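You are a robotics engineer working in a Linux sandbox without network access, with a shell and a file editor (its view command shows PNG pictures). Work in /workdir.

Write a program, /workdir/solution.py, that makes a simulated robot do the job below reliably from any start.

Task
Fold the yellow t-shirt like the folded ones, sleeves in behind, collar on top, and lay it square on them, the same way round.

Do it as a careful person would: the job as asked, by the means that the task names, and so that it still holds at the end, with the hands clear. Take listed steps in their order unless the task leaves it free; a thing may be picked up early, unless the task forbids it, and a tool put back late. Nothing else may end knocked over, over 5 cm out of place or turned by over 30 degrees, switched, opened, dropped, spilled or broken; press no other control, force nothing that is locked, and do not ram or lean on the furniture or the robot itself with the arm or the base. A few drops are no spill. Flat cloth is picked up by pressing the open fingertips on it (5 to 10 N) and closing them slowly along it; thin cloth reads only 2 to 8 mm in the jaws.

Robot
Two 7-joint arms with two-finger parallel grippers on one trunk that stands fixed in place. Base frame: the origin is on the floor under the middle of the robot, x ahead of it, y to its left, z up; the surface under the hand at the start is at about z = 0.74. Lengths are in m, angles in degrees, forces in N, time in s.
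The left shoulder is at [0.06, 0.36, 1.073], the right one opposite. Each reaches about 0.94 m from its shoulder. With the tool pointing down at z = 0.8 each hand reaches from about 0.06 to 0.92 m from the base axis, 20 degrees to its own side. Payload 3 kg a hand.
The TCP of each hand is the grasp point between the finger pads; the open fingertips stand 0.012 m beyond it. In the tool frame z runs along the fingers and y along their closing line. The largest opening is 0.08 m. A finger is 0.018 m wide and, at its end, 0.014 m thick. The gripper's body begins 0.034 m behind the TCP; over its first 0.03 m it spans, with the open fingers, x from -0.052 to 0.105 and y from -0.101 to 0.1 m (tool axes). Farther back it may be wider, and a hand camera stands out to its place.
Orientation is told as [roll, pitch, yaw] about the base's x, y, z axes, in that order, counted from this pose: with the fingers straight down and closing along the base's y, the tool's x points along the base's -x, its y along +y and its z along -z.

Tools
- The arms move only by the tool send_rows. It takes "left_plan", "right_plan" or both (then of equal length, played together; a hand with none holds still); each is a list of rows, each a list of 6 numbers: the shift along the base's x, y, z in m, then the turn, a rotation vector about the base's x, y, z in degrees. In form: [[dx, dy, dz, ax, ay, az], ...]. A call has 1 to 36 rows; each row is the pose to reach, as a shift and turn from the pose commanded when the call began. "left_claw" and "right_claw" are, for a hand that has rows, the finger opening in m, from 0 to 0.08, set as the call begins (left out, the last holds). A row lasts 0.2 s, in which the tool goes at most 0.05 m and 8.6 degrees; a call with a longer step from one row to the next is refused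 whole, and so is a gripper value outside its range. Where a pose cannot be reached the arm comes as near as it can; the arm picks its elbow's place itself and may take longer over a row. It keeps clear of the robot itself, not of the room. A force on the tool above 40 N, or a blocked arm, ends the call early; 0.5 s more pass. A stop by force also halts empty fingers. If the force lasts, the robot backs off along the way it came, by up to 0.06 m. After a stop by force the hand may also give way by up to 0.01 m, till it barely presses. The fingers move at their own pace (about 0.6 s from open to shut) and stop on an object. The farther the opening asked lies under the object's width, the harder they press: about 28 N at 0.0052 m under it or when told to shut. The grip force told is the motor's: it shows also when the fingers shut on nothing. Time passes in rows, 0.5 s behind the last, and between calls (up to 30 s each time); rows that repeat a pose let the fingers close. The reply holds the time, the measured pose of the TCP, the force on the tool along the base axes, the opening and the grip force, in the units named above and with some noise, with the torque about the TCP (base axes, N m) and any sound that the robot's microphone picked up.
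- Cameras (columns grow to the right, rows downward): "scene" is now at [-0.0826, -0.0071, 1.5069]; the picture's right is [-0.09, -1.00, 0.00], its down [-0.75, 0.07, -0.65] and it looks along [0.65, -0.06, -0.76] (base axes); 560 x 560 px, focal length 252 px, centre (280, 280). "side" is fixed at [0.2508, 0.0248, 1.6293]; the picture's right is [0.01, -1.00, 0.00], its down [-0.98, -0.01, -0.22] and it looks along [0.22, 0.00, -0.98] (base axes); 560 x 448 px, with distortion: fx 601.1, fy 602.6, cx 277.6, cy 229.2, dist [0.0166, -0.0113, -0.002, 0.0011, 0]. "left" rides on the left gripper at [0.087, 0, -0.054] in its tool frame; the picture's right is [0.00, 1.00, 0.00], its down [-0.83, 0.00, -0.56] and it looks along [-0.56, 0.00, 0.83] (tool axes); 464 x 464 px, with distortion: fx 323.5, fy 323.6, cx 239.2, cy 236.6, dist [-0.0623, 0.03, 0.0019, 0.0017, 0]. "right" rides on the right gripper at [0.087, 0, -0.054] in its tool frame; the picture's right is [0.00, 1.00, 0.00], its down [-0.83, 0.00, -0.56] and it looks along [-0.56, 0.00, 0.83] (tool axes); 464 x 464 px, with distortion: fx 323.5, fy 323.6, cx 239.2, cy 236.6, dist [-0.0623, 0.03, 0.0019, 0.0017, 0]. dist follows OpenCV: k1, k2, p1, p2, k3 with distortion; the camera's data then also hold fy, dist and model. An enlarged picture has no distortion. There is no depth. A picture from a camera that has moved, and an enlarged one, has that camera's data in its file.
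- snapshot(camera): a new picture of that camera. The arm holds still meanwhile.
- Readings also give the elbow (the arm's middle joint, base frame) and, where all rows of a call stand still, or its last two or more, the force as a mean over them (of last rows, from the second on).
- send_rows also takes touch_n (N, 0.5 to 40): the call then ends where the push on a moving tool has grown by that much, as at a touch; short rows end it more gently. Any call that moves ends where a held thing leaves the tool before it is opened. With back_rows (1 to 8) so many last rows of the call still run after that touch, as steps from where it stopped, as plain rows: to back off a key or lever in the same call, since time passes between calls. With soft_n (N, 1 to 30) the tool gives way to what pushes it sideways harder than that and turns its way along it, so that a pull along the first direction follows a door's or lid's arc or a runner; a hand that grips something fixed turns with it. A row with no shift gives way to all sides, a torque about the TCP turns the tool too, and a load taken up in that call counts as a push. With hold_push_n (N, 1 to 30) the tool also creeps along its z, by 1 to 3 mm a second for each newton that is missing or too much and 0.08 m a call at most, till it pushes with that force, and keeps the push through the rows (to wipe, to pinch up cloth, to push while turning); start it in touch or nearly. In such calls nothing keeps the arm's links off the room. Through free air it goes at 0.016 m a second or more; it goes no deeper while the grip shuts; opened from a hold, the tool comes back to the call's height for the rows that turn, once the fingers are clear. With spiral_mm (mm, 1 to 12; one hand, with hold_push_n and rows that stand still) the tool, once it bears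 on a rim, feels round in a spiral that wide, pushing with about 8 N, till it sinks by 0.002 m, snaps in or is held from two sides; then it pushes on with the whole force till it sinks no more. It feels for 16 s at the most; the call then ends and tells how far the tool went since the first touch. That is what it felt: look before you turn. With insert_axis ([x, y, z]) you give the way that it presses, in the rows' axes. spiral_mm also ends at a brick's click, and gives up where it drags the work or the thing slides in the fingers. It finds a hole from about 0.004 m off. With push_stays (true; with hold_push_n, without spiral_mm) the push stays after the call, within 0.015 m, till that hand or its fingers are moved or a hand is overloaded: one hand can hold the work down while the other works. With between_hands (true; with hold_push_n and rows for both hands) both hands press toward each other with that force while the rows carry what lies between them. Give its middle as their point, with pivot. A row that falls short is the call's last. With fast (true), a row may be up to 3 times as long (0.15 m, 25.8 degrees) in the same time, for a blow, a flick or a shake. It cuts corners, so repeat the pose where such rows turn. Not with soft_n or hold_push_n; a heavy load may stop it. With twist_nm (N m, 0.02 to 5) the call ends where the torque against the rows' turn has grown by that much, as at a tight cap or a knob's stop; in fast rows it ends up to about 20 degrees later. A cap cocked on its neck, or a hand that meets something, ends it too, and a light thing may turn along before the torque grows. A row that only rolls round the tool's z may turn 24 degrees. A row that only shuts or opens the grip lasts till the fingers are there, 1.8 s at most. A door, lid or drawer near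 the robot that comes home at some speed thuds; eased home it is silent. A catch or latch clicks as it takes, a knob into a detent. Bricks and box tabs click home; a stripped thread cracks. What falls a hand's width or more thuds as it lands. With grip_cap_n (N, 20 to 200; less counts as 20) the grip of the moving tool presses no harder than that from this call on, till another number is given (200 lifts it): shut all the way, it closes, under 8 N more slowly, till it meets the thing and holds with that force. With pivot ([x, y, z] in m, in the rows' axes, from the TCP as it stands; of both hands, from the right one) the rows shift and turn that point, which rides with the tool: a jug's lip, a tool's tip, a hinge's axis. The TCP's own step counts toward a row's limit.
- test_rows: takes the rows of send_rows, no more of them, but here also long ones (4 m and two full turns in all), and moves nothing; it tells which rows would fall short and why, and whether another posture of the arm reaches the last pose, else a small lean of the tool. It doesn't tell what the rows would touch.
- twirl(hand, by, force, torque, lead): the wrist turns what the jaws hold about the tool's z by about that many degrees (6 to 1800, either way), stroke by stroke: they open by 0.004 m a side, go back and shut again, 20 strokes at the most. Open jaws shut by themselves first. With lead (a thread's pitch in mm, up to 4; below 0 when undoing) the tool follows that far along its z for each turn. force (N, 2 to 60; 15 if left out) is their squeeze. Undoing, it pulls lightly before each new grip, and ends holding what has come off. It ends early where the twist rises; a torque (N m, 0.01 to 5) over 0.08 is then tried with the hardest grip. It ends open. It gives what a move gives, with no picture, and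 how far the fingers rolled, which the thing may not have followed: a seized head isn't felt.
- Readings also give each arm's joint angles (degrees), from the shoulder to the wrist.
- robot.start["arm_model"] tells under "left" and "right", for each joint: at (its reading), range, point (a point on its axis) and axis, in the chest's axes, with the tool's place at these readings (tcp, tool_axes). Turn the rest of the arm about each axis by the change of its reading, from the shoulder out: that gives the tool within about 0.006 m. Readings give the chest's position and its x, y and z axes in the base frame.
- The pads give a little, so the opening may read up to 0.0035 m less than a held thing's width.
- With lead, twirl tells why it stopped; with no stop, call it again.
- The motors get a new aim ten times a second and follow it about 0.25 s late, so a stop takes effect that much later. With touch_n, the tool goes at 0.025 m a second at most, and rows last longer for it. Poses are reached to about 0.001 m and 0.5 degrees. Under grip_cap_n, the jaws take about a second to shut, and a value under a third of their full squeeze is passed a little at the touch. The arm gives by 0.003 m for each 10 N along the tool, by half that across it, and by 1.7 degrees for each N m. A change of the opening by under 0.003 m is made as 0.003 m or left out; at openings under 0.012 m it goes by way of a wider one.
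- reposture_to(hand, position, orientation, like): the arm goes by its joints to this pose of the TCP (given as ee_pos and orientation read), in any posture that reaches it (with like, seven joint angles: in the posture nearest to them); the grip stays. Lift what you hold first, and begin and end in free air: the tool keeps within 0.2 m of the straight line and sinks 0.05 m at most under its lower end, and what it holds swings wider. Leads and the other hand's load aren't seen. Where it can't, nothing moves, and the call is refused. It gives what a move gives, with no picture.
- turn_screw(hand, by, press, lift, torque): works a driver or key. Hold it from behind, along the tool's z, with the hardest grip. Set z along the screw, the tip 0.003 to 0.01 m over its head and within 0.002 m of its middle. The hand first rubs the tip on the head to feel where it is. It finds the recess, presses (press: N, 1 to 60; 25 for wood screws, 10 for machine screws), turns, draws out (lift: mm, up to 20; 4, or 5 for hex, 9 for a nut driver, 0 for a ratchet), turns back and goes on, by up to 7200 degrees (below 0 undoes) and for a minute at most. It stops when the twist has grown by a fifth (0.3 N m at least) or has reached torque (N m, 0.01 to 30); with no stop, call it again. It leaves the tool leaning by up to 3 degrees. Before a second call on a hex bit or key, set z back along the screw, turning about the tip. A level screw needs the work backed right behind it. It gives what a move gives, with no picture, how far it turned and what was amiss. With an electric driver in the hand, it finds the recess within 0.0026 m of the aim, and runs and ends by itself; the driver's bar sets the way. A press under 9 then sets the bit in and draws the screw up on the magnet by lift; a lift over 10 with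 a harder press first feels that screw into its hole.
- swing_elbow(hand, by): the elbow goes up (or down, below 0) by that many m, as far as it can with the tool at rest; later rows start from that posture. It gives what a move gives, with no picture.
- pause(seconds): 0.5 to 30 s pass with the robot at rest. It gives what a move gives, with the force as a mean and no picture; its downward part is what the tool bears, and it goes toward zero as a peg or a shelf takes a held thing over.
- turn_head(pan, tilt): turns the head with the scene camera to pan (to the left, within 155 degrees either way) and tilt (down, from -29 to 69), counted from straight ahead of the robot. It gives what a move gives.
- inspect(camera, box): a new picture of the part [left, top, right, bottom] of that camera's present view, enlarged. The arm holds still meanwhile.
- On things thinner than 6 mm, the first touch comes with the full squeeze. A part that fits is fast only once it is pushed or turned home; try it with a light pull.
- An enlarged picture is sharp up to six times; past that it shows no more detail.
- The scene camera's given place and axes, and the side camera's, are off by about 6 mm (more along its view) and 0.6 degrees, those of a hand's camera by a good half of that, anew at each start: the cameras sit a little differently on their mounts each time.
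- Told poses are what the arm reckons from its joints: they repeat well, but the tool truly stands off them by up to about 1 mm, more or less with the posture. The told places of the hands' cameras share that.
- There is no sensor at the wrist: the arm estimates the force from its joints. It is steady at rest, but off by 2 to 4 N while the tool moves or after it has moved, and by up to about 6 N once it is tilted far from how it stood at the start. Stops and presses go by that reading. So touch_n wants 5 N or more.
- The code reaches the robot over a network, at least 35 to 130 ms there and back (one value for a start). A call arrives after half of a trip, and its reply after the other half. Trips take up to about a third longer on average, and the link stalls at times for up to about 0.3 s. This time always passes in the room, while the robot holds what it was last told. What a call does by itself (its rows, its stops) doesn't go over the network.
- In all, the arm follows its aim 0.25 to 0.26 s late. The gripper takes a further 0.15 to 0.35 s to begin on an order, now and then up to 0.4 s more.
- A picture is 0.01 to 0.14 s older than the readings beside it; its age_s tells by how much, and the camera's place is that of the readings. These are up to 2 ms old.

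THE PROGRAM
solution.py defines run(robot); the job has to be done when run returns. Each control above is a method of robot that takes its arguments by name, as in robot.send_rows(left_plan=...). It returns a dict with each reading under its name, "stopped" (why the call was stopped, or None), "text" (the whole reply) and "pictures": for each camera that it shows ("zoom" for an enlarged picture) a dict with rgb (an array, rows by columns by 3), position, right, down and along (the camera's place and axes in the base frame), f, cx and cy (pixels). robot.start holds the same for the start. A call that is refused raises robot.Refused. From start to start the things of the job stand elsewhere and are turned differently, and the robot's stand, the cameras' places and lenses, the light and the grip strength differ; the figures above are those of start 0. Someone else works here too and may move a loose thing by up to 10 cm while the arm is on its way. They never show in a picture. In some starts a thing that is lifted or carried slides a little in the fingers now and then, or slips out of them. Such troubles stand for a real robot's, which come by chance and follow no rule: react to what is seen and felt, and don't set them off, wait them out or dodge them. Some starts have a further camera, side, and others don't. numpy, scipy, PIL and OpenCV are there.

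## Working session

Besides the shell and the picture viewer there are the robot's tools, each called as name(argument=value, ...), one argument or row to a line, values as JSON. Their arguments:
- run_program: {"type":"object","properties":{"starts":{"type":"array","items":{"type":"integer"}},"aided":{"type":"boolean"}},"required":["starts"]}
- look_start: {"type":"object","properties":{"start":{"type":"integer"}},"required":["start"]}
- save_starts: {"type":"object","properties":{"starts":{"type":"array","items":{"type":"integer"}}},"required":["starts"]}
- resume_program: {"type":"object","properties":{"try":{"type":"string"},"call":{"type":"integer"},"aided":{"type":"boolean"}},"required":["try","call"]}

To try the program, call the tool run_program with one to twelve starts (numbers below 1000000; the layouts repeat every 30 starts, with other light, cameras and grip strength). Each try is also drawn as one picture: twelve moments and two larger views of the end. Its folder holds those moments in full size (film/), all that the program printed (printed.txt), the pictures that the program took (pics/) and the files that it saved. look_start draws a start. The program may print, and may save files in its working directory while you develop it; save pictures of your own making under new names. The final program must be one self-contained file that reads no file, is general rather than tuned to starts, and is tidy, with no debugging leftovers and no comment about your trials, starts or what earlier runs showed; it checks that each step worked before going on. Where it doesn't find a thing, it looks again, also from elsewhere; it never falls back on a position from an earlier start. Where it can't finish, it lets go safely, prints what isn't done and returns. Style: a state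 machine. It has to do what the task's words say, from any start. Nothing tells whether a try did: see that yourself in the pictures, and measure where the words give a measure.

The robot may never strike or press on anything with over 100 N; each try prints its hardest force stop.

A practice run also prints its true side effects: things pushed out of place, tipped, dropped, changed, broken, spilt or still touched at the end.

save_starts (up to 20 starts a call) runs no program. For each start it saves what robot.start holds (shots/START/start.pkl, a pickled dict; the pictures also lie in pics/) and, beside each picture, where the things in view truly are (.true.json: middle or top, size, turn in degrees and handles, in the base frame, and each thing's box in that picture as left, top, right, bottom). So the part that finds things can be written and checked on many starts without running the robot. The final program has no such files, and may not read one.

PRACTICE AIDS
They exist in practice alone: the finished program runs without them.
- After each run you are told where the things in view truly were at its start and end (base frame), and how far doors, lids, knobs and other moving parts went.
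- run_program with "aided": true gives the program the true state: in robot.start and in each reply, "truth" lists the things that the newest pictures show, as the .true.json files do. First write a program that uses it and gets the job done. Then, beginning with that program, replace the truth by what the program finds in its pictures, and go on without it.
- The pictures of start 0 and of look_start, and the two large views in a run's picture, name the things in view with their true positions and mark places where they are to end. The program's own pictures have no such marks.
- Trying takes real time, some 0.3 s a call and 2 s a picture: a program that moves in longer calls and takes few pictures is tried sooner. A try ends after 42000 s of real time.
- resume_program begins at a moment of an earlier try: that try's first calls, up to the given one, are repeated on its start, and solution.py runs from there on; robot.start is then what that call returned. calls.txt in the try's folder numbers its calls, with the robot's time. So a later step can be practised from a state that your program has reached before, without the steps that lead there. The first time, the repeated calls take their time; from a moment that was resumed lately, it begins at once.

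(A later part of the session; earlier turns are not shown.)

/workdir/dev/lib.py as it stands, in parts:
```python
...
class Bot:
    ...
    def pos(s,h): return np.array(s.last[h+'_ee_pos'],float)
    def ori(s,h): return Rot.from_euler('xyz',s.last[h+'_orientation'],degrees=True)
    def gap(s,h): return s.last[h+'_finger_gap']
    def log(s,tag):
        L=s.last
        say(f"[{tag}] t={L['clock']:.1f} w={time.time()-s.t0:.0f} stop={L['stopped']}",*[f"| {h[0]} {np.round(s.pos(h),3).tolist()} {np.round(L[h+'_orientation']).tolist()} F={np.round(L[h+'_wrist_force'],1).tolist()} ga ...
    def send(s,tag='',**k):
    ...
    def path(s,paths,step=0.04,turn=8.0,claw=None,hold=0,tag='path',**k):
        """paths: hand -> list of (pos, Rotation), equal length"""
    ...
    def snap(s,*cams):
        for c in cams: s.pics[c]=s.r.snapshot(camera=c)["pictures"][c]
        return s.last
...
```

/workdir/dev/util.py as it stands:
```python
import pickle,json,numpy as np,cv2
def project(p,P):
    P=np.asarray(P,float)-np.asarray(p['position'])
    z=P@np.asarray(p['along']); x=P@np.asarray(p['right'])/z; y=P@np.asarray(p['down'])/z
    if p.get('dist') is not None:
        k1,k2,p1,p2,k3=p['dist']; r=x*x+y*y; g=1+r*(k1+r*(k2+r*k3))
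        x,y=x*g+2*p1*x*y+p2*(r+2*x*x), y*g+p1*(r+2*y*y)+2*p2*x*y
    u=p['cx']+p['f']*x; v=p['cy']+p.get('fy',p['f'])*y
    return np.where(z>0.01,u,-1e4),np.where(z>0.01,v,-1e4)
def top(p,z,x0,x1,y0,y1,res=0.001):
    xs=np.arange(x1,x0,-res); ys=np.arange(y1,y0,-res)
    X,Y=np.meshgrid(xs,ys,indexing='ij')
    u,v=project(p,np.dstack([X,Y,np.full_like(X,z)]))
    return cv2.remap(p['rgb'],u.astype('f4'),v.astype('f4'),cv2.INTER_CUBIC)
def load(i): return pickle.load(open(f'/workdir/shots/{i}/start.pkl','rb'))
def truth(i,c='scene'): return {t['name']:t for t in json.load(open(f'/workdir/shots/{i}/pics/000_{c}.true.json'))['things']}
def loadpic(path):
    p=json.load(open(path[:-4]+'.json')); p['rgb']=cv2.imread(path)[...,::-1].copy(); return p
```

View /workdir/pics/m.png

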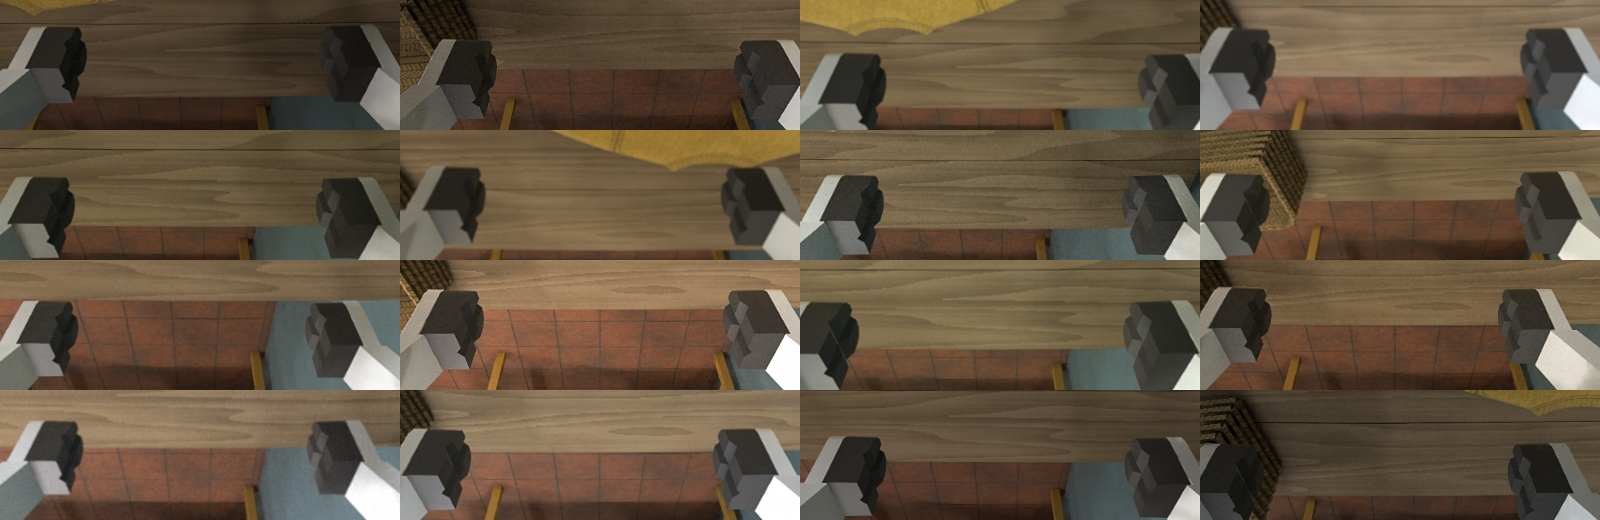

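```bash
cd /workdir; cat > dev/core.py <<'E'
"""Fold the yellow t-shirt and lay it square on the pile of folded ones."""

import cv2
import numpy as np
from scipy import ndimage
from scipy.spatial import cKDTree
from scipy.spatial.transform import Rotation

HANDS = ("left", "right")
SIDE = {"left": 1, "right": -1}
TABLE = 0.74                    # height of the table top
TIP = 0.012                     # the fingertips stand this far beyond the TCP
CLOTH = 0.004                   # top of the flat shirt over the table
WORK_X, WORK_Y = (0.15, 1.0), (-0.95, 0.65)
PARK = {"left": (0.53, 0.30, 1.03), "right": (0.53, -0.30, 1.03)}


class Trouble(Exception):
    """A step did not work."""


# ---------------------------------------------------------------- geometry

def heading(angle):
    return np.array([np.cos(np.radians(angle)), np.sin(np.radians(angle))])


def bearing(vector):
    return float(np.degrees(np.arctan2(vector[1], vector[0])))


def wrap(angle):
    return (angle + 180.0) % 360.0 - 180.0


class Frame:
    """Axes on the table: u toward a garment's collar, v to the left of that."""

    def __init__(self, origin=(0.0, 0.0), angle=0.0):
        self.origin, self.angle = np.array(origin, float), float(angle)
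        self.axes = np.array([heading(angle), heading(angle + 90)])

    def world(self, uv):
        return self.origin + np.asarray(uv, float) @ self.axes

    def local(self, xy):
        return (np.asarray(xy, float) - self.origin) @ self.axes.T

    def moved(self, uv=(0.0, 0.0), turn=0.0):
        return Frame(self.world(uv), self.angle + turn)


def pose(xy, z, yaw=0.0, lean=0.0, toward=0.0):
    """TCP pose: turned by yaw, the fingertips leaning toward a compass direction."""
    axis = np.append(heading(toward - 90), 0.0)
    turn = Rotation.from_rotvec(np.radians(lean) * axis) * Rotation.from_euler("z", yaw, degrees=True)
    return np.array([xy[0], xy[1], z], float), turn


def area_and_middle(outline):
    m = cv2.moments((outline * 1000).astype(np.float32))
    return m["m00"] / 1e6, np.array([m["m10"], m["m01"]]) / m["m00"] / 1000


def band(points, axis, low, high):
    """The points whose coordinate on this axis lies between two bounds."""
    low, high = sorted((low, high))
    chosen = points[(points[:, axis] >= low) & (points[:, axis] <= high)]
    if len(chosen) < 4:
        raise Trouble("the cloth's outline is not as expected")
    return chosen


def edge(points, axis, sign, low, high):
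    """Place of an outline's edge on one side of an axis, averaged over a stretch of the other."""
    cuts = np.linspace(low, high, max(2, int(abs(high - low) / 0.01) + 1))
    return sign * float(np.median([(sign * band(points, 1 - axis, a, b)[:, axis]).max()
                                   for a, b in zip(cuts, cuts[1:])]))


class Grid:
    """A raster over a level plane, along the axes of a frame."""

    def __init__(self, frame, u_range, v_range, step):
        self.frame, self.step = frame, step
        self.corner = np.array([u_range[0], v_range[0]])
        u, v = np.meshgrid(np.arange(*u_range, step), np.arange(*v_range, step), indexing="ij")
        self.xy = frame.world(np.dstack([u, v]))

    def fill(self, outline):
        cells = (self.frame.local(outline) - self.corner) / self.step
        mask = np.zeros(self.xy.shape[:2], np.uint8)
        cv2.fillPoly(mask, [np.round(cells[:, ::-1] * 16).astype(np.int32)], 1, shift=4)
        return mask > 0

    def outline(self, mask):
        contours, _ = cv2.findContours(mask.astype(np.uint8), cv2.RETR_EXTERNAL, cv2.CHAIN_APPROX_NONE)
        cells = max(contours, key=cv2.contourArea)[:, 0, ::-1]
        return self.frame.world(self.corner + cells * self.step)


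def overlap(first, second):
    """Shared part of the area that two outlines cover."""
    both = np.vstack([first, second])
    low, high = both.min(0) - 0.01, both.max(0) + 0.01
    grid = Grid(Frame(), (low[0], high[0]), (low[1], high[1]), 0.004)
    a, b = grid.fill(first), grid.fill(second)
    return (a & b).sum() / max((a | b).sum(), 1)


def snap_to(points, outline, frame):
    """Refine a frame so that model points given in it lie on an outline."""
    tree = cKDTree(outline)
    for reach in np.geomspace(0.03, 0.004, 40):
        placed = frame.world(points)
        distance, index = tree.query(placed)
        weight = 1 / (1 + (distance / reach) ** 2) ** 2
        mean_model = np.average(points, 0, weight)
        mean_seen = np.average(outline[index], 0, weight)
        a, b = (points - mean_model) * weight[:, None], outline[index] - mean_seen
        angle = bearing([(a * b).sum(), (a[:, 0] * b[:, 1] - a[:, 1] * b[:, 0]).sum()])
        frame = Frame(mean_seen, angle).moved(-mean_model)
    return frame


def lay_over(model, outline, angles):
    """The frame, among these angles, in which a model outline best covers a seen one."""
    middle_model, middle_seen = area_and_middle(model)[1], area_and_middle(outline)[1]
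    frames = [Frame(middle_seen, angle).moved(-middle_model) for angle in angles]
    return max(frames, key=lambda frame: overlap(frame.world(model), outline))


# ---------------------------------------------------------------- pictures

def project(picture, points):
    offset = np.asarray(points, float) - picture["position"]
    depth = np.maximum(offset @ picture["along"], 1e-3)
    x, y = offset @ picture["right"] / depth, offset @ picture["down"] / depth
    if picture.get("dist") is not None:
        k1, k2, p1, p2, k3 = picture["dist"]
        x, y = np.clip(x, -1.5, 1.5), np.clip(y, -1.5, 1.5)
        r = x * x + y * y
        gain = 1 + r * (k1 + r * (k2 + r * k3))
        x, y = (x * gain + 2 * p1 * x * y + p2 * (r + 2 * x * x),
                y * gain + p1 * (r + 2 * y * y) + 2 * p2 * x * y)
    return picture["cx"] + picture["f"] * x, picture["cy"] + picture.get("fy", picture["f"]) * y


def top_view(picture, grid, z):
    """The picture redrawn on a grid at height z, and where it shows that plane."""
    col, row = project(picture, np.dstack([grid.xy, np.full(grid.xy.shape[:2], z)]))
    rows, cols = picture["rgb"].shape[:2]
    seen = (col >= 1) & (col < cols - 2) & (row >= 1) & (row < picture.get("last_row", rows - 2))
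    smooth = cv2.GaussianBlur(picture["rgb"].astype(np.float32), (0, 0), 0.8)
    col, row = (np.clip(a, -2, 4000).astype(np.float32) for a in (col, row))
    return cv2.remap(smooth, col, row, cv2.INTER_LINEAR), seen


def yellowness(rgb):
    return (np.minimum(rgb[..., 0], rgb[..., 1]) - rgb[..., 2]) / (rgb[..., :2].max(-1) + 2)


def blue_share(rgb):
    return (rgb[..., 2] + 0.5) / (rgb.sum(-1) + 2)


def yellow_mask(rgb, seen):
    """Where the yellow cloth is; the limit lies between its own hue and the wood's."""
    hue = yellowness(rgb)
    sure = seen & (hue > 0.36)
    if sure.sum() < 50:
        return np.zeros_like(seen)
    cloth = np.median(hue[sure])
    around = seen & (hue < cloth - 0.13) & (hue > 0.05)
    wood = np.median(hue[around]) if around.sum() > 50 else cloth - 0.22
    return ndimage.binary_opening(seen & (hue > 0.58 * cloth + 0.42 * wood), iterations=2)


def largest(mask):
    labels, count = ndimage.label(mask)
    if count == 0:
        return mask
    return ndimage.binary_fill_holes(labels == 1 + np.argmax(np.bincount(labels.ravel())[1:]))


def yellow_outline(picture, z, step=0.002):
    """Outline of the shirt in the base frame, or None where it is not wholly in view."""
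    grid = Grid(Frame(), WORK_X, WORK_Y, step)
    rgb, seen = top_view(picture, grid, z)
    mask = largest(ndimage.binary_closing(yellow_mask(rgb, seen), iterations=2))
    if mask.sum() * step ** 2 < 0.015 or (ndimage.binary_dilation(mask, iterations=2) & ~seen).any():
        return None
    return grid.outline(mask)


def fingertip_pixel(picture, gap):
    """The pixel midway between the near edges of the two fingertips, or None."""
    rgb = cv2.GaussianBlur(picture["rgb"].astype(np.float32), (0, 0), 1.2)
    reach = picture["f"] * (gap / 2 + 0.022) / 0.098
    top, left = int(picture["cy"] + 0.17 * picture["f"]), int(picture["cx"] - reach)
    part = rgb[top:top + int(0.23 * picture["f"]), max(left, 0):int(picture["cx"] + reach)]
    share = blue_share(part)
    behind, fingers = np.percentile(share[:6], 90), np.percentile(share[-12:], 85)
    if fingers - behind < 0.035:
        return None
    labels, count = ndimage.label(ndimage.binary_opening(share > (behind + fingers) / 2, iterations=2))
    tips = []
    for label in 1 + np.argsort(np.bincount(labels.ravel())[1:])[::-1][:2]:
        rows, cols = np.nonzero(labels == label)
        tip = np.percentile(rows, 2)
        tips.append((cols[(rows > tip + 3) & (rows < tip + 14)].mean() if len(rows) > 500 else np.nan, tip))
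    if count < 2 or np.isnan(tips).any():
        return None
    apart = abs(tips[0][0] - tips[1][0]) * 0.098 / picture["f"]
    if abs(tips[0][1] - tips[1][1]) > 5 or abs(apart - gap - 0.013) > 0.007:
        return None
    return np.mean(tips, 0) + [max(left, 0), top]


def shift_between(outline, picture, xy, z):
    """How far the cloth near a point lies off an outline, and how well the two then agree."""
    step, reach, half = 0.001, 0.035, 0.075
    near = Grid(Frame(xy), (-half, half), (-half, half), step)
    wide = Grid(Frame(xy), (-half - reach, half + reach), (-half - reach, half + reach), step)
    rgb, seen = top_view(picture, near, z)
    shown = np.where(yellow_mask(rgb, seen), 1.0, -1.0) * seen
    expected = np.where(wide.fill(outline), 1.0, -1.0)
    score = cv2.matchTemplate(expected.astype(np.float32), shown.astype(np.float32), cv2.TM_CCORR)
    score /= max(seen.sum(), 1)
    shifts = reach - step * np.moveaxis(np.indices(score.shape), 0, -1)
    best = np.unravel_index(np.argmax(score - 10 * (shifts ** 2).sum(-1)), score.shape)
    return shifts[best], (1 + float(score[best])) / 2


# ---------------------------------------------------------------- the robot

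class Rig:
    """The robot's arms and cameras, in base-frame poses."""

    def __init__(self, robot):
        self.robot, self.now = robot, robot.start
        self.upright = {hand: list(robot.start[hand + "_joint angles"]) for hand in HANDS}
        self.lens_shifts = {hand: [] for hand in HANDS}

    def place(self, hand):
        return np.array(self.now[hand + "_ee_pos"], float)

    def turn(self, hand):
        return Rotation.from_euler("xyz", self.now[hand + "_orientation"], degrees=True)

    def gap(self, hand):
        return self.now[hand + "_finger_gap"]

    def holds(self, hand):
        return 0.0009 < self.gap(hand) < 0.02

    def raised(self, hand, by):
        return self.place(hand) + [0, 0, by], self.turn(hand)

    def steps(self, paths, stride):
        """Cut paths of equally many poses into rows that the hands play together."""
        at = {hand: (self.place(hand), self.turn(hand)) for hand in paths}
        steps = []
        for goals in zip(*paths.values()):
            legs = {hand: (goal[0] - at[hand][0], (goal[1] * at[hand][1].inv()).as_rotvec())
                    for hand, goal in zip(paths, goals)}
            count = int(np.ceil(max(max(np.linalg.norm(shift) / stride, np.degrees(np.linalg.norm(turn)) / 7.5, 1)
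                                    for shift, turn in legs.values())))
            steps += [{hand: (at[hand][0] + shift * part, Rotation.from_rotvec(turn * part) * at[hand][1])
                       for hand, (shift, turn) in legs.items()} for part in np.arange(1, count + 1) / count]
            at = dict(zip(paths, goals))
        return steps

    def plans(self, steps):
        return {hand + "_plan": [[*map(float, step[hand][0] - self.place(hand)),
                                  *map(float, (step[hand][1] * self.turn(hand).inv()).as_rotvec(degrees=True))]
                                 for step in steps] for hand in steps[0]}

    def follow(self, paths, stride=0.045, claws=None):
        """Move along paths; tells whether the hands got to their ends."""
        steps = self.steps(paths, stride)
        extra = {hand + "_claw": float(gap) for hand, gap in (claws or {}).items()}
        for first in range(0, len(steps), 36):
            part = steps[first:first + 36]
            self.now = self.robot.send_rows(**self.plans(part), **extra)
            extra = {}
            if self.now["stopped"] or any(np.linalg.norm(self.place(hand) - part[-1][hand][0]) > 0.006
                                          for hand in paths):
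                return False
        return True

    def go(self, goals, stride=0.045, claws=None):
        if not self.follow({hand: [goal] for hand, goal in goals.items()}, stride, claws):
            raise Trouble("a hand did not get where it was sent")

    def stay(self, hands, rows, claw=None, **options):
        for hand in hands:
            options[hand + "_plan"] = [[0.0] * 6] * rows
            if claw is not None:
                options[hand + "_claw"] = float(claw)
        self.now = self.robot.send_rows(**options)

    def park(self, hands=HANDS):
        """Hands up and apart, elbows upright, so that the head camera sees the table."""
        for hand in hands:
            self.now = self.robot.reposture_to(hand=hand, position=list(PARK[hand]), orientation=[0, 0, 0],
                                               like=self.upright[hand])

    def hand_picture(self, hand, calibrate=False):
        """A hand camera's picture, its place corrected by where it shows the fingertips."""
        picture = dict(self.robot.snapshot(camera=hand)["pictures"][hand])
        for key in ("position", "right", "down", "along"):
            picture[key] = np.array(picture[key], float)
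        tips = self.place(hand) + self.turn(hand).apply([-0.009, 0.0, -TIP])
        expected = np.array(project(picture, tips))
        found = fingertip_pixel(picture, self.gap(hand)) if calibrate else None
        if found is not None:
            self.lens_shifts[hand].append((expected - found) * ((tips - picture["position"]) @ picture["along"])
                                          / picture["f"])
        if self.lens_shifts[hand]:
            right, down = np.median(self.lens_shifts[hand], 0)
            picture["position"] = picture["position"] + right * picture["right"] + down * picture["down"]
        picture["last_row"] = expected[1] - 24
        return picture

    def head_picture(self, around=None):
        """The head camera's picture, enlarged on an outline where one is given."""
        picture = self.robot.snapshot(camera="scene")["pictures"]["scene"] if around is None else None
        if picture is not None:
            self.head = picture
            return picture
        col, row = project(self.head, np.c_[around, np.full(len(around), TABLE)])
        half = max(np.ptp(col), np.ptp(row)) / 2 + 0.14 * self.head["f"]
        middle = np.array([col.min() + col.max(), row.min() + row.max()]) / 2
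        size = np.array(self.head["rgb"].shape[1::-1])
        box = [*np.maximum(middle - half, 0), *np.minimum(middle + half, size)]
        return self.robot.inspect(camera="scene", box=[int(value) for value in box])["pictures"]["zoom"]


# ---------------------------------------------------------------- the shirt

class Shirt:
    """The open shirt's outline and measures, in a frame at the middle of its hem."""

    def __init__(self, outline):
        middle = area_and_middle(outline)[1]

        def symmetry(angle):
            frame = Frame(middle, angle)
            return overlap(outline, frame.world(frame.local(outline) * [1, -1]))

        angle = max(np.arange(-90, 90, 4.0), key=symmetry)
        angle = max(angle + np.arange(-3, 3.1, 0.5), key=symmetry)
        self.symmetry = symmetry(angle)
        points = Frame(middle, angle).local(outline)
        sleeves_ahead = points[np.argmax(np.abs(points[:, 1])), 0] > 0
        frame = Frame(middle, angle if sleeves_ahead else wrap(angle + 180))
        self.frame = frame.moved((edge(frame.local(outline), 0, -1, -0.08, 0.08), 0))
        self.points = points = self.frame.local(outline)
        self.length = points[:, 0].max()
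        self.body = {side: edge(points, 1, side, 0.02, 0.08) for side in (1, -1)}
        self.cuff, self.seam = {}, {}
        for side in (1, -1):
            tip = points[np.argmax(side * points[:, 1])]
            top = band(points[points[:, 0] > tip[0]], 1, tip[1] - side * 0.012, tip[1] - side * 0.08)
            line = np.polyfit(top[:, 1], top[:, 0], 1)
            self.cuff[side] = np.array([np.polyval(line, tip[1]), tip[1]])
            self.seam[side] = heading(bearing([-side * line[0], -side]))

    def is_open(self):
        return (self.symmetry > 0.93 and all(side * (self.cuff[side][1] - self.body[side]) > 0.04
                                             and self.seam[side][0] > 0.1 for side in (1, -1)))

    def silhouette(self, folds):
        """The outline with the sides folded in along the lines v = folds[side]."""
        return np.c_[self.points[:, 0], np.clip(self.points[:, 1], folds.get(-1, -1), folds.get(1, 1))]

    def locate(self, outline, folds):
        """Find the shirt's frame again in a new outline; tells how well the outline fits."""
        model = self.silhouette(folds)
        frame = lay_over(model, outline, self.frame.angle + np.arange(-45, 46, 3))
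        free = (self.points[:, 1] > folds.get(-1, -1) + 0.03) & (self.points[:, 1] < folds.get(1, 1) - 0.03)
        self.frame = snap_to(self.points[free], outline, frame)
        return overlap(self.frame.world(model), outline)
E
cat > dev/t1.py <<'E'
import sys,time; sys.path.insert(0,'dev')
from util import load,truth,loadpic
from core import *
for i in range(0,40,2):
    s=load(i); t=truth(i)['yellow t-shirt']; t0=time.time()
    o=yellow_outline(s['pictures']['scene'],0.744)
    if o is None: print(i,None); continue
    S=Shirt(o); c=np.array(t['own_corners'])[:,:2]; h=(c[0]+c[1])/2
    print(i,S.is_open(),'sym %.3f'%S.symmetry,'err',(S.frame.origin-h).round(3),'%.1f'%(S.frame.angle-bearing(t['neck'][:2]-h)),'L %.3f'%S.length,'body %.3f %.3f'%(S.body[1],S.body[-1]),S.cuff[1].round(3),S.cuff[-1].round(3),round(bearing(S.seam[1])),round(bearing(S.seam[-1])),'%.1fs'%(time.time()-t0))
E
python3 dev/t1.py
```

```text
0 True sym 0.991 err [0.006 0.007] 0.2 L 0.447 body 0.168 -0.168 [0.35  0.256] [ 0.35  -0.256] -60 61 0.1s
2 True sym 0.984 err [ 0.011 -0.003] -0.1 L 0.448 body 0.167 -0.168 [0.347 0.256] [ 0.354 -0.254] -57 62 0.1s
4 True sym 0.984 err [-0.012  0.007] -0.2 L 0.441 body 0.165 -0.166 [0.346 0.252] [ 0.341 -0.252] -61 60 0.1s
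6 True sym 0.989 err [0.001 0.006] 0.2 L 0.449 body 0.167 -0.167 [0.352 0.256] [ 0.347 -0.256] -61 59 0.1s
8 True sym 0.984 err [0.005 0.001] 0.3 L 0.449 body 0.168 -0.168 [0.346 0.258] [ 0.347 -0.258] -59 60 0.1s
10 True sym 0.981 err [ 0.009 -0.014] 0.2 L 0.451 body 0.169 -0.168 [0.353 0.254] [ 0.356 -0.256] -60 61 0.1s
12 True sym 0.989 err [ 0.005 -0.008] -0.2 L 0.443 body 0.166 -0.165 [0.347 0.252] [ 0.347 -0.251] -61 60 0.1s
14 True sym 0.978 err [0.006 0.019] 0.3 L 0.445 body 0.164 -0.166 [0.35  0.252] [ 0.342 -0.252] -63 61 0.1s
16 True sym 0.984 err [-0.01  0.01] -0.4 L 0.445 body 0.165 -0.169 [0.346 0.255] [ 0.346 -0.253] -59 60 0.1s
18 True sym 0.988 err [-0.005  0.007] -0.0 L 0.453 body 0.170 -0.169 [0.358 0.257] [ 0.358 -0.257] -64 64 0.1s
20 True sym 0.984 err [0.004 0.015] -0.5 L 0.450 body 0.168 -0.170 [0.351 0.259] [ 0.349 -0.255] -60 59 0.1s
22 True sym 0.984 err [0.001 0.   ] 0.1 L 0.444 body 0.169 -0.166 [0.346 0.254] [ 0.349 -0.254] -60 61 0.1s
24 True sym 0.989 err [0.008 0.006] 0.3 L 0.445 body 0.166 -0.166 [0.346 0.255] [ 0.347 -0.255] -59 60 0.1s
26 True sym 0.989 err [-0.001  0.006] 0.9 L 0.441 body 0.166 -0.166 [0.341 0.251] [ 0.342 -0.252] -58 61 0.1s
28 True sym 0.989 err [0.007 0.011] 1.1 L 0.448 body 0.167 -0.167 [0.348 0.255] [ 0.349 -0.256] -60 61 0.1s
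30 True sym 0.985 err [-0.002  0.002] 0.2 L 0.446 body 0.167 -0.167 [0.349 0.254] [ 0.351 -0.253] -61 63 0.1s
32 True sym 0.982 err [-0.011  0.007] 0.0 L 0.437 body 0.165 -0.167 [0.344 0.251] [ 0.341 -0.249] -61 60 0.1s
34 True sym 0.985 err [ 0.003 -0.001] -0.2 L 0.454 body 0.167 -0.168 [0.352 0.256] [ 0.358 -0.258] -58 64 0.1s
36 True sym 0.985 err [-0.001  0.005] 0.2 L 0.437 body 0.165 -0.166 [0.343 0.25 ] [ 0.344 -0.25 ] -60 59 0.1s
38 True sym 0.979 err [0.005 0.011] 0.3 L 0.452 body 0.168 -0.171 [0.355 0.255] [ 0.353 -0.255] -60 60 0.1s
```

```bash
cd /workdir; cat > dev/harness.py <<'E'

# ======== development harness
import time
_LOG=open('log.txt','a')
def say(*a): print(*a,file=_LOG,flush=True)
np.set_printoptions(precision=3,suppress=True)
class Spy:
    def __init__(s,r): s.r=r; s.start=r.start; s.Refused=r.Refused; s.t0=time.time(); s.n=0; s.truth=r.start.get('truth')
    def __getattr__(s,name):
        f=getattr(s.r,name)
        def call(**k):
            L=f(**k); s.n+=1
            if L.get('truth'): s.truth=L['truth']
            if 'left_ee_pos' in L:
                hs=[h for h in HANDS if h+'_plan' in k or k.get('hand')==h]
                x={a:b for a,b in k.items() if not a.endswith('_plan') and a not in('like','position','orientation')}
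                first=L['text'].split('clock:')[0].strip().replace('\n',' / ')
                say(f"#{s.n} {name[:4]} t={L['clock']:.1f} w={time.time()-s.t0:.0f}",*[f"{a[:6]}={b if isinstance(b,str) else round(b,3)}" for a,b in x.items()],*[f"| {h[0]} {np.round(L[h+'_ee_pos'],3).tolist()} {np.round(L[h+'_orientation']).astype(int).tolist()} Fz={L[h+'_wrist_force'][2]} gap={L[h+'_finger_gap']*1000:.1f} g={L[h+'_grip_force']:.0f} E={np.round(L[h+'_elbow'],2).tolist()}".replace(', ',',') for h in hs],('!! '+first) if first else '')
            elif name=='test_rows': say(f'#{s.n} test',L['text'][:400].replace('\n',' / '))
            else: say(f'#{s.n} {name} {k}')
            return L
        return call
    def shirt(s):
        T=s.truth; T=T['things'] if isinstance(T,dict) else T
        return ([t for t in T or [] if t['name']=='yellow t-shirt'] or [None])[0]
STARTS={0:(0.536,-0.012),1:(0.541,0.019),2:(0.563,-0.078),3:(0.562,-0.081),4:(0.538,-0.033),5:(0.508,-0.012),6:(0.515,-0.051),7:(0.546,-0.055),8:(0.536,-0.117),9:(0.549,0.029),10:(0.543,-0.038),11:(0.549,-0.114),12:(0.566,0.069),13:(0.561,-0.004),14:(0.489,-0.097),15:(0.531,-0.028),16:(0.528,-0.042),17:(0.532,-0.066),18:(0.562,0.027),19:(0.568,-0.042),20:(0.492,-0.006),21:(0.563,0.103),22:(0.539,0.004),23:(0.567,-0.033),24:(0.584,0.066),25:(0.57,0.039),26:(0.556,-0.01),27:(0.574,-0.011),28:(0.546,0.044),29:(0.54,-0.05)}
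def which(spy):
    c=np.array(spy.shirt()['centre'][:2]); return min(STARTS,key=lambda k:np.linalg.norm(c-STARTS[k]))
def tell(spy,tag,frame):
    t=spy.shirt()
    if t: say('TRUTH',tag,frame.local(np.array(t['own_corners']+[t['neck']])[:,:2]).round(3).tolist(),'top',t['top_z'],'open',t['lies_open'])
E
cat > dev/act.py <<'E'

K=dict(gap=0.03,cover=0.006,push=7.0,lift=0.7,hend=0.012,sweep=0.0,sweeph=0.012,opening=0.03,shv=0.013,shu=0.0,
       hgap=0.034,hcover=0.006,hinset=0.022,hlift=0.7,hend2=0.024,hsweep=0.0,hang=0,hlean=15,htilt=0,hsh=0.012)

class Grip:
    """A pinch across the cloth's edge at a point, whose outward normal has this bearing."""
    def __init__(self, at, outward, yaw, opening, cover):
        self.outward, self.yaw, self.opening = outward, yaw, opening
        self.anchor = np.asarray(at) - heading(outward) * (cover + opening)
        self.shift = np.zeros(2)
    def pose(self, z):
        return pose(self.anchor + self.shift + heading(self.outward) * self.opening / 2, z, self.yaw)

def pinch(rig, grips, outline, top):
    rig.go({h: g.pose(top + TIP + 0.065) for h, g in grips.items()}, claws={h: g.opening for h, g in grips.items()})
    for h, g in grips.items():
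        g.shift, agree = shift_between(outline, rig.hand_picture(h, calibrate=True), g.anchor + heading(g.outward) * g.opening, top)
        say('closeup', h, g.shift, round(agree, 3), 'lens', np.array(rig.lens_shifts[h]).round(4).tolist())
    rig.follow({h: [g.pose(top + TIP + 0.03), g.pose(top + TIP + 0.002)] for h, g in grips.items()})
    rig.stay(grips, 7, hold_push_n=K['push'])
    rig.stay(grips, 2, claw=0, hold_push_n=K['push'])
    say('PINCH', [rig.gap(h) for h in grips])

def fold_side(rig, shirt, outline, side, line):
    far, near = ("left", "right") if side > 0 else ("right", "left")
    F = shirt.frame
    normal = shirt.seam[side]; along = side * np.array([normal[1], -normal[0]])
    slant = bearing(normal) - side * 90
    grips = {near: Grip(F.world((0.022, shirt.body[side])), F.angle + side * 90, F.angle, K['gap'], K['cover']),
             far: Grip(F.world(shirt.cuff[side] + 0.028 * along), F.angle + bearing(normal), F.angle + slant, K['gap'], K['cover'])}
    pinch(rig, grips, outline, TABLE + CLOTH)
    rig.robot.snapshot(camera='scene'); tell(rig.robot, 'pinched', F)
    z0 = TABLE + TIP + 0.002
    def arc(h, a, extra=0.0, z=None):
        g = grips[h]; u, v = F.local(g.anchor); r = side * (v - line); f = a / np.pi
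        start = F.local(g.pose(0)[0][:2] - g.shift)
        rest = np.array([u + K['shu'], line + side * (K['shv'] + r)])
        uv = np.array([rest[0], line + side * (K['shv'] + r * np.cos(a) - extra)]) + (start - rest) * max(0, 1 - 2 * f)
        return pose(F.world(uv) + g.shift, z0 + K['lift'] * r * np.sin(a) + K['hend'] * f if z is None else z, F.angle + (g.yaw - F.angle) * np.cos(a))
    rig.follow({h: [arc(h, a) for a in np.linspace(0, np.pi, 13)[1:]] for h in HANDS})
    rig.stay(HANDS, 1, claw=K['opening'])
    s, zs = K['sweep'], z0 + K['sweeph']
    rig.follow({h: ([arc(h, np.pi, s, zs)] if s else []) + [arc(h, np.pi, s + 0.015, z0 + 0.04), arc(h, np.pi, s + 0.02, z0 + 0.07)] for h in HANDS}, stride=0.02)
    clear(rig)

def clear(rig):
    rig.follow({h: [pose((rig.place(h)[0], SIDE[h] * 0.17), 0.85 if rig.place(h)[0] < 0.45 else 0.9, 0)] for h in HANDS})
    rig.park()

def fold_half(rig, F, outline, halfw, hem_to):
    grips = {h: Grip(F.world((0.0, SIDE[h] * (halfw - K['hinset']))), F.angle + 180, F.angle - SIDE[h] * 90, K['hgap'], K['hcover']) for h in HANDS}
    if K['hang']:
        grips = {h: Grip(F.world((0.012, SIDE[h] * (halfw - 0.012))), F.angle + 180 - SIDE[h] * K['hang'], F.angle - SIDE[h] * (90 + K['hang']), K['hgap'], K['hcover']) for h in HANDS}
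    pinch(rig, grips, outline, TABLE + 0.008)
    z0 = TABLE + TIP + 0.004; line = hem_to / 2
    def arc(h, a, extra=0.0, z=None):
        g = grips[h]; u, v = F.local(g.anchor); r = line - u; f = a / np.pi
        start = F.local(g.pose(0)[0][:2] - g.shift); rest = np.array([u - K['hsh'], v])
        uv = np.array([line - K['hsh'] - r * np.cos(a) + extra, v]) + (start - rest) * max(0, 1 - 2 * f)
        p, R = pose(F.world(uv) + g.shift, z0 + K['hlift'] * r * np.sin(a) + K['hend2'] * f if z is None else z, F.angle - SIDE[h] * (90 + K['hang'] * np.cos(a)), K['hlean'] * min(1, 2 * f), F.angle - SIDE[h] * 90)
        return p, pose((0, 0), 0, 0, K['htilt'] * f * f, F.angle + 180)[1] * R
    rig.follow({h: [arc(h, a) for a in np.linspace(0, np.pi / 2, 8)[1:]] for h in HANDS})
    rig.hand_picture('left')
    rig.follow({h: [arc(h, a) for a in np.linspace(np.pi / 2, np.pi, 8)[1:]] for h in HANDS})
    rig.hand_picture('left')
    rig.stay(HANDS, 1, claw=0.035)
    s = K['hsweep']; zs = z0 + K['hend2']
    rig.follow({h: ([arc(h, np.pi, s, zs)] if s else []) + [arc(h, np.pi, s + 0.02, zs + 0.03), arc(h, np.pi, s + 0.02, zs + 0.07)] for h in HANDS}, stride=0.02)
    clear(rig)
E
cat > dev/e5.py <<'E'
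def run(robot):
    spy=Spy(robot); k=which(spy); rig=Rig(spy)
    K.update({0:dict(),1:dict(hang=45),2:dict(sweep=0.03,hsweep=0.035),3:dict(cover=0.002,hcover=0.002,hgap=0.04),
      4:dict(gap=0.026,cover=0.004,hgap=0.028,hinset=0.015),5:dict(gap=0.036,cover=0.003,hang=45,hgap=0.04,hsweep=0.035),
      9:dict(sweep=0.03,sweeph=0.016,hend=0.016,htilt=15,hend2=0.028),25:dict(cover=0.0,hcover=-0.004,hgap=0.04,htilt=15,hsweep=0.035)}[k])
    rig.park()
    o=yellow_outline(rig.head_picture(),TABLE+CLOTH); o=yellow_outline(rig.head_picture(o),TABLE+CLOTH)
    S=Shirt(o); tell(spy,'start',S.frame); folds={}
    for side in (1,-1):
        fold_side(rig,S,o,side,side*0.095); F0=S.frame
        o=yellow_outline(rig.head_picture(o),TABLE+0.006); tell(spy,'folded',F0); spy.snapshot(camera='side')
        folds[side]=side*0.095; fit=S.locate(o,folds); p=S.frame.local(o)
        say('FOLD',side,'fit %.3f'%fit,'moved',F0.local(S.frame.origin),'%.1f'%(S.frame.angle-F0.angle),'edges',np.array([[edge(p,1,s,a,a+0.06) for a in (0.02,0.19,0.35)] for s in (1,-1)]).round(3).tolist())
    e=np.array([[edge(p,1,s,a,a+0.06) for a in (0.02,0.35)] for s in (1,-1)]); m=e.mean(0)
    F=S.frame.moved((0,m[0]),bearing([0.33,m[1]-m[0]])); F=F.moved((edge(F.local(o),0,-1,-0.07,0.07),0))
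    L=F.local(o)[:,0].max(); say('L',L)
    fold_half(rig,F,o,(e[0,0]-e[1,0])/2,L-0.016)
    o=yellow_outline(rig.head_picture(o),TABLE+0.012); tell(spy,'half',F); spy.snapshot(camera='side')
    rig.go({'right':pose(F.world((0.33,-0.12)),1.0,F.angle+90)}); rig.hand_picture('right')
E
cat > mk.sh <<'E'
#!/bin/bash
cat dev/core.py dev/harness.py dev/act.py dev/$1.py > solution.py
E
./mk.sh e5; python3 -c "import ast;ast.parse(open('solution.py').read())"
```

```text
(no output)
```

run_program(
  starts=[0,1,2,3,4,5,9,25],
  aided=true,
)

```text
start 0: the program ran to its end; ended at 102 s after 55 calls; force stops 0; side effects: none; picture: runs/007_start0/film.png
truly, at the start (base frame, m): yellow t-shirt middle [0.536, -0.012, 0.742], its own corners (two of the hem, then the upper outer ends) [[0.277, -0.13, 0.742], [0.341, 0.196, 0.742], [0.698, 0.213, 0.743], [0.6, -0.282, 0.743]], the middle of its top edge [0.735, -0.051, 0.742], 100% lying open; folded white t-shirt middle [0.462, -0.406, 0.771], turned -108.0 degrees; folded red t-shirt middle [0.471, -0.405, 0.75], turned -110.0 degrees
truly, at the end (base frame, m): yellow t-shirt middle [0.606, -0.03, 0.747], its own corners (two of the hem, then the upper outer ends) [[0.685, -0.173, 0.747], [0.684, 0.06, 0.753], [0.677, 0.215, 0.741], [0.559, -0.266, 0.741]], the middle of its top edge [0.714, -0.049, 0.742], 55% lying open; folded white t-shirt middle [0.462, -0.406, 0.771], turned -108.0 degrees; folded red t-shirt middle [0.471, -0.405, 0.75], turned -110.0 degrees

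start 1: the program ran to its end; ended at 101 s after 55 calls; force stops 0; side effects: none; picture: runs/007_start1/film.png
truly, at the start (base frame, m): yellow t-shirt middle [0.541, 0.019, 0.742], its own corners (two of the hem, then the upper outer ends) [[0.317, -0.157, 0.742], [0.303, 0.175, 0.742], [0.645, 0.276, 0.743], [0.667, -0.228, 0.743]], the middle of its top edge [0.744, 0.028, 0.742], 100% lying open; folded white t-shirt middle [0.465, -0.525, 0.771], turned -57.0 degrees; folded red t-shirt middle [0.47, -0.52, 0.75], turned -60.0 degrees
truly, at the end (base frame, m): yellow t-shirt middle [0.613, 0.017, 0.745], its own corners (two of the hem, then the upper outer ends) [[0.686, -0.087, 0.761], [0.666, 0.081, 0.757], [0.633, 0.273, 0.742], [0.637, -0.226, 0.741]], the middle of its top edge [0.725, 0.026, 0.742], 58% lying open

start 2: the program ran to its end; ended at 102 s after 55 calls; force stops 0; side effects: none; picture: runs/007_start2/film.png
truly, at the start (base frame, m): yellow t-shirt middle [0.563, -0.078, 0.742], its own corners (two of the hem, then the upper outer ends) [[0.335, -0.248, 0.742], [0.329, 0.084, 0.742], [0.674, 0.176, 0.743], [0.682, -0.328, 0.743]], the middle of its top edge [0.766, -0.074, 0.742], 100% lying open; folded white t-shirt middle [0.464, -0.439, 0.771], turned -81.0 degrees; folded red t-shirt middle [0.475, -0.427, 0.75], turned -83.0 degrees
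truly, at the end (base frame, m): yellow t-shirt middle [0.617, -0.064, 0.746], its own corners (two of the hem, then the upper outer ends) [[0.651, -0.242, 0.771], [0.719, 0.051, 0.752], [0.677, 0.171, 0.741], [0.573, -0.308, 0.742]], the middle of its top edge [0.724, -0.088, 0.742], 55% lying open; folded white t-shirt middle [0.464, -0.439, 0.771], turned -81.0 degrees; folded red t-shirt middle [0.475, -0.427, 0.75], turned -83.0 degrees

start 3: the program ran to its end; ended at 96 s after 55 calls; force stops 0; side effects: none; picture: runs/007_start3/film.png
truly, at the start (base frame, m): yellow t-shirt middle [0.562, -0.081, 0.742], its own corners (two of the hem, then the upper outer ends) [[0.357, -0.28, 0.742], [0.309, 0.05, 0.742], [0.639, 0.186, 0.743], [0.713, -0.314, 0.743]], the middle of its top edge [0.763, -0.051, 0.742], 100% lying open; folded white t-shirt middle [0.558, -0.566, 0.771], turned -108.0 degrees; folded red t-shirt middle [0.568, -0.564, 0.75], turned -110.0 degrees
truly, at the end (base frame, m): yellow t-shirt middle [0.628, -0.073, 0.747], its own corners (two of the hem, then the upper outer ends) [[0.758, -0.148, 0.743], [0.742, 0.032, 0.753], [0.611, 0.177, 0.741], [0.655, -0.311, 0.741]], the middle of its top edge [0.735, -0.059, 0.742], 55% lying open

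start 4: the program ran to its end; ended at 94 s after 55 calls; force stops 0; side effects: none; picture: runs/007_start4/film.png
truly, at the start (base frame, m): yellow t-shirt middle [0.538, -0.033, 0.742], its own corners (two of the hem, then the upper outer ends) [[0.324, -0.222, 0.742], [0.291, 0.11, 0.742], [0.628, 0.229, 0.743], [0.677, -0.273, 0.743]], the middle of its top edge [0.74, -0.013, 0.742], 100% lying open; folded white t-shirt middle [0.496, -0.503, 0.771], turned -117.0 degrees; folded red t-shirt middle [0.505, -0.499, 0.75], turned -119.0 degrees
truly, at the end (base frame, m): yellow t-shirt middle [0.536, -0.005, 0.743], its own corners (two of the hem, then the upper outer ends) [[0.302, -0.123, 0.742], [0.332, 0.176, 0.748], [0.642, 0.234, 0.741], [0.635, -0.262, 0.742]], the middle of its top edge [0.734, -0.015, 0.742], 100% lying open; folded white t-shirt middle [0.496, -0.503, 0.771], turned -117.0 degrees; folded red t-shirt middle [0.505, -0.499, 0.75], turned -119.0 degrees

start 5: the program crashed; ended at 66 s after 37 calls; force stops 2, the hardest at 46 N; side effects: none; picture: runs/007_start5/film.png
truly, at the start (base frame, m): yellow t-shirt middle [0.508, -0.012, 0.742], its own corners (two of the hem, then the upper outer ends) [[0.256, -0.145, 0.742], [0.301, 0.185, 0.742], [0.656, 0.223, 0.743], [0.588, -0.277, 0.743]], the middle of its top edge [0.709, -0.039, 0.742], 100% lying open; folded white t-shirt middle [0.454, -0.436, 0.771], turned -79.0 degrees; folded red t-shirt middle [0.465, -0.423, 0.75], turned -82.0 degrees
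truly, at the end (base frame, m): yellow t-shirt middle [0.505, 0.005, 0.744], its own corners (two of the hem, then the upper outer ends) [[0.275, -0.028, 0.752], [0.311, 0.175, 0.742], [0.646, 0.225, 0.742], [0.556, -0.261, 0.742]], the middle of its top edge [0.698, -0.035, 0.742], 90% lying open; folded white t-shirt middle [0.454, -0.436, 0.771], turned -79.0 degrees; folded red t-shirt middle [0.465, -0.423, 0.75], turned -82.0 degrees
Traceback (most recent call last):
  File "solution.py", line 501, in run
    fold_half(rig,F,o,(e[0,0]-e[1,0])/2,L-0.016)
    ~~~~~~~~~^^^^^^^^^^^^^^^^^^^^^^^^^^^^^^^^^^^
  File "solution.py", line 469, in fold_half
    pinch(rig, grips, outline, TABLE + 0.008)
    ~~~~~^^^^^^^^^^^^^^^^^^^^^^^^^^^^^^^^^^^^
  File "solution.py", line 430, in pinch
    rig.go({h: g.pose(top + TIP + 0.065) for h, g in grips.items()}, claws={h: g.opening for h, g in grips.items()})
    ~~~~~~^^^^^^^^^^^^^^^^^^^^^^^^^^^^^^^^^^^^^^^^^^^^^^^^^^^^^^^^^^^^^^^^^^^^^^^^^^^^^^^^^^^^^^^^^^^^^^^^^^^^^^^^^^
  File "solution.py", line 294, in go
    raise Trouble("a hand did not get where it was sent")
<run_path>.Trouble: a hand did not get where it was sent

start 9: the program ran to its end; ended at 92 s after 55 calls; force stops 0; side effects: none; picture: runs/007_start9/film.png
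truly, at the start (base frame, m): yellow t-shirt middle [0.549, 0.029, 0.742], its own corners (two of the hem, then the upper outer ends) [[0.356, -0.182, 0.742], [0.288, 0.144, 0.742], [0.61, 0.299, 0.743], [0.71, -0.194, 0.742]], the middle of its top edge [0.748, 0.07, 0.742], 100% lying open; folded white t-shirt middle [0.528, -0.529, 0.771], turned -85.0 degrees; folded red t-shirt middle [0.54, -0.521, 0.75], turned -87.0 degrees
truly, at the end (base frame, m): yellow t-shirt middle [0.616, 0.041, 0.746], its own corners (two of the hem, then the upper outer ends) [[0.739, -0.063, 0.742], [0.645, 0.155, 0.756], [0.587, 0.295, 0.741], [0.67, -0.191, 0.742]], the middle of its top edge [0.727, 0.068, 0.742], 56% lying open

start 25: the program ran to its end; ended at 96 s after 55 calls; force stops 0; side effects: none; picture: runs/007_start25/film.png
truly, at the start (base frame, m): yellow t-shirt middle [0.57, 0.039, 0.742], its own corners (two of the hem, then the upper outer ends) [[0.419, -0.203, 0.742], [0.292, 0.105, 0.742], [0.58, 0.316, 0.743], [0.772, -0.151, 0.743]], the middle of its top edge [0.757, 0.116, 0.742], 100% lying open; folded white t-shirt middle [0.499, -0.508, 0.771], turned -77.0 degrees; folded red t-shirt middle [0.51, -0.496, 0.75], turned -80.0 degrees
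truly, at the end (base frame, m): yellow t-shirt middle [0.629, 0.07, 0.747], its own corners (two of the hem, then the upper outer ends) [[0.771, 0.058, 0.745], [0.702, 0.199, 0.745], [0.54, 0.293, 0.742], [0.723, -0.151, 0.742]], the middle of its top edge [0.733, 0.111, 0.742], 53% lying open
```

```bash
cd /workdir; for d in runs/007_*; do echo $d; grep -E '^(PINCH|FOLD)' $d/log.txt | tr '\n' ' '; echo; grep -o '!!.*' $d/log.txt | cut -c1-200; done
```

```text
runs/007_start0
PINCH [0.0043, 0.0] FOLD 1 fit 0.825 moved [-0.004  0.012] 0.5 edges [[0.109, 0.138, 0.176], [-0.166, -0.168, -0.2]] PINCH [0.0038, 0.0] FOLD -1 fit 0.587 moved [-0.003  0.024] -5.4 edges [[0.119, 0.143, 0.173], [-0.134, -0.158, -0.201]] PINCH [0.0067, 0.0043] 
runs/007_start1
PINCH [0.0048, 0.0] FOLD 1 fit 0.811 moved [-0.005  0.012] 0.4 edges [[0.131, 0.139, 0.163], [-0.164, -0.166, -0.19]] PINCH [0.0042, 0.0] FOLD -1 fit 0.571 moved [-0.005  0.016] -4.7 edges [[0.128, 0.148, 0.166], [-0.148, -0.158, -0.186]] PINCH [0.0034, 0.0078] 
runs/007_start2
PINCH [0.0036, 0.0] FOLD 1 fit 0.828 moved [-0.004  0.011] 0.9 edges [[0.106, 0.135, 0.172], [-0.164, -0.166, -0.206]] PINCH [0.003, 0.0] FOLD -1 fit 0.553 moved [-0.009  0.095] -15.9 edges [[0.156, 0.159, 0.16], [-0.161, -0.165, -0.203]] PINCH [0.005, 0.0026] 
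runs/007_start25
PINCH [0.004, 0.0] FOLD 1 fit 0.850 moved [-0.004  0.012] 1.0 edges [[0.1, 0.126, 0.164], [-0.164, -0.168, -0.201]] PINCH [0.004, 0.0] FOLD -1 fit 0.642 moved [-0.003 -0.01 ] -0.5 edges [[0.105, 0.14, 0.175], [-0.104, -0.155, -0.169]] PINCH [0.004, 0.0044] 
runs/007_start3
PINCH [0.0014, 0.0] FOLD 1 fit 0.807 moved [-0.011  0.014] 0.1 edges [[0.124, 0.137, 0.185], [-0.164, -0.168, -0.204]] PINCH [0.0048, 0.0] FOLD -1 fit 0.605 moved [-0.001  0.02 ] -4.6 edges [[0.105, 0.148, 0.174], [-0.128, -0.146, -0.194]] PINCH [0.0037, 0.0041] 
runs/007_start4
PINCH [0.0024, 0.0] FOLD 1 fit 0.825 moved [-0.007  0.017] -0.1 edges [[0.102, 0.141, 0.167], [-0.165, -0.165, -0.189]] PINCH [0.0084, 0.0] FOLD -1 fit 0.708 moved [-0.004 -0.008] -12.8 edges [[0.118, 0.102, 0.147], [-0.09, -0.093, -0.14]] PINCH [0.0, 0.0] 
runs/007_start5
PINCH [0.0038, 0.0] FOLD 1 fit 0.836 moved [-0.004  0.014] 0.6 edges [[0.103, 0.131, 0.17], [-0.165, -0.167, -0.21]] PINCH [0.0029, 0.0] FOLD -1 fit 0.439 moved [ 0.02  -0.028] -11.4 edges [[0.065, 0.017, 0.076], [-0.05, -0.087, -0.083]] 
runs/007_start9
PINCH [0.0037, 0.0] FOLD 1 fit 0.807 moved [-0.004  0.011] 0.5 edges [[0.131, 0.141, 0.166], [-0.165, -0.165, -0.186]] PINCH [0.0037, 0.0] FOLD -1 fit 0.592 moved [-0.005  0.023] -4.7 edges [[0.118, 0.16, 0.159], [-0.134, -0.156, -0.193]] PINCH [0.0061, 0.0048] 
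```

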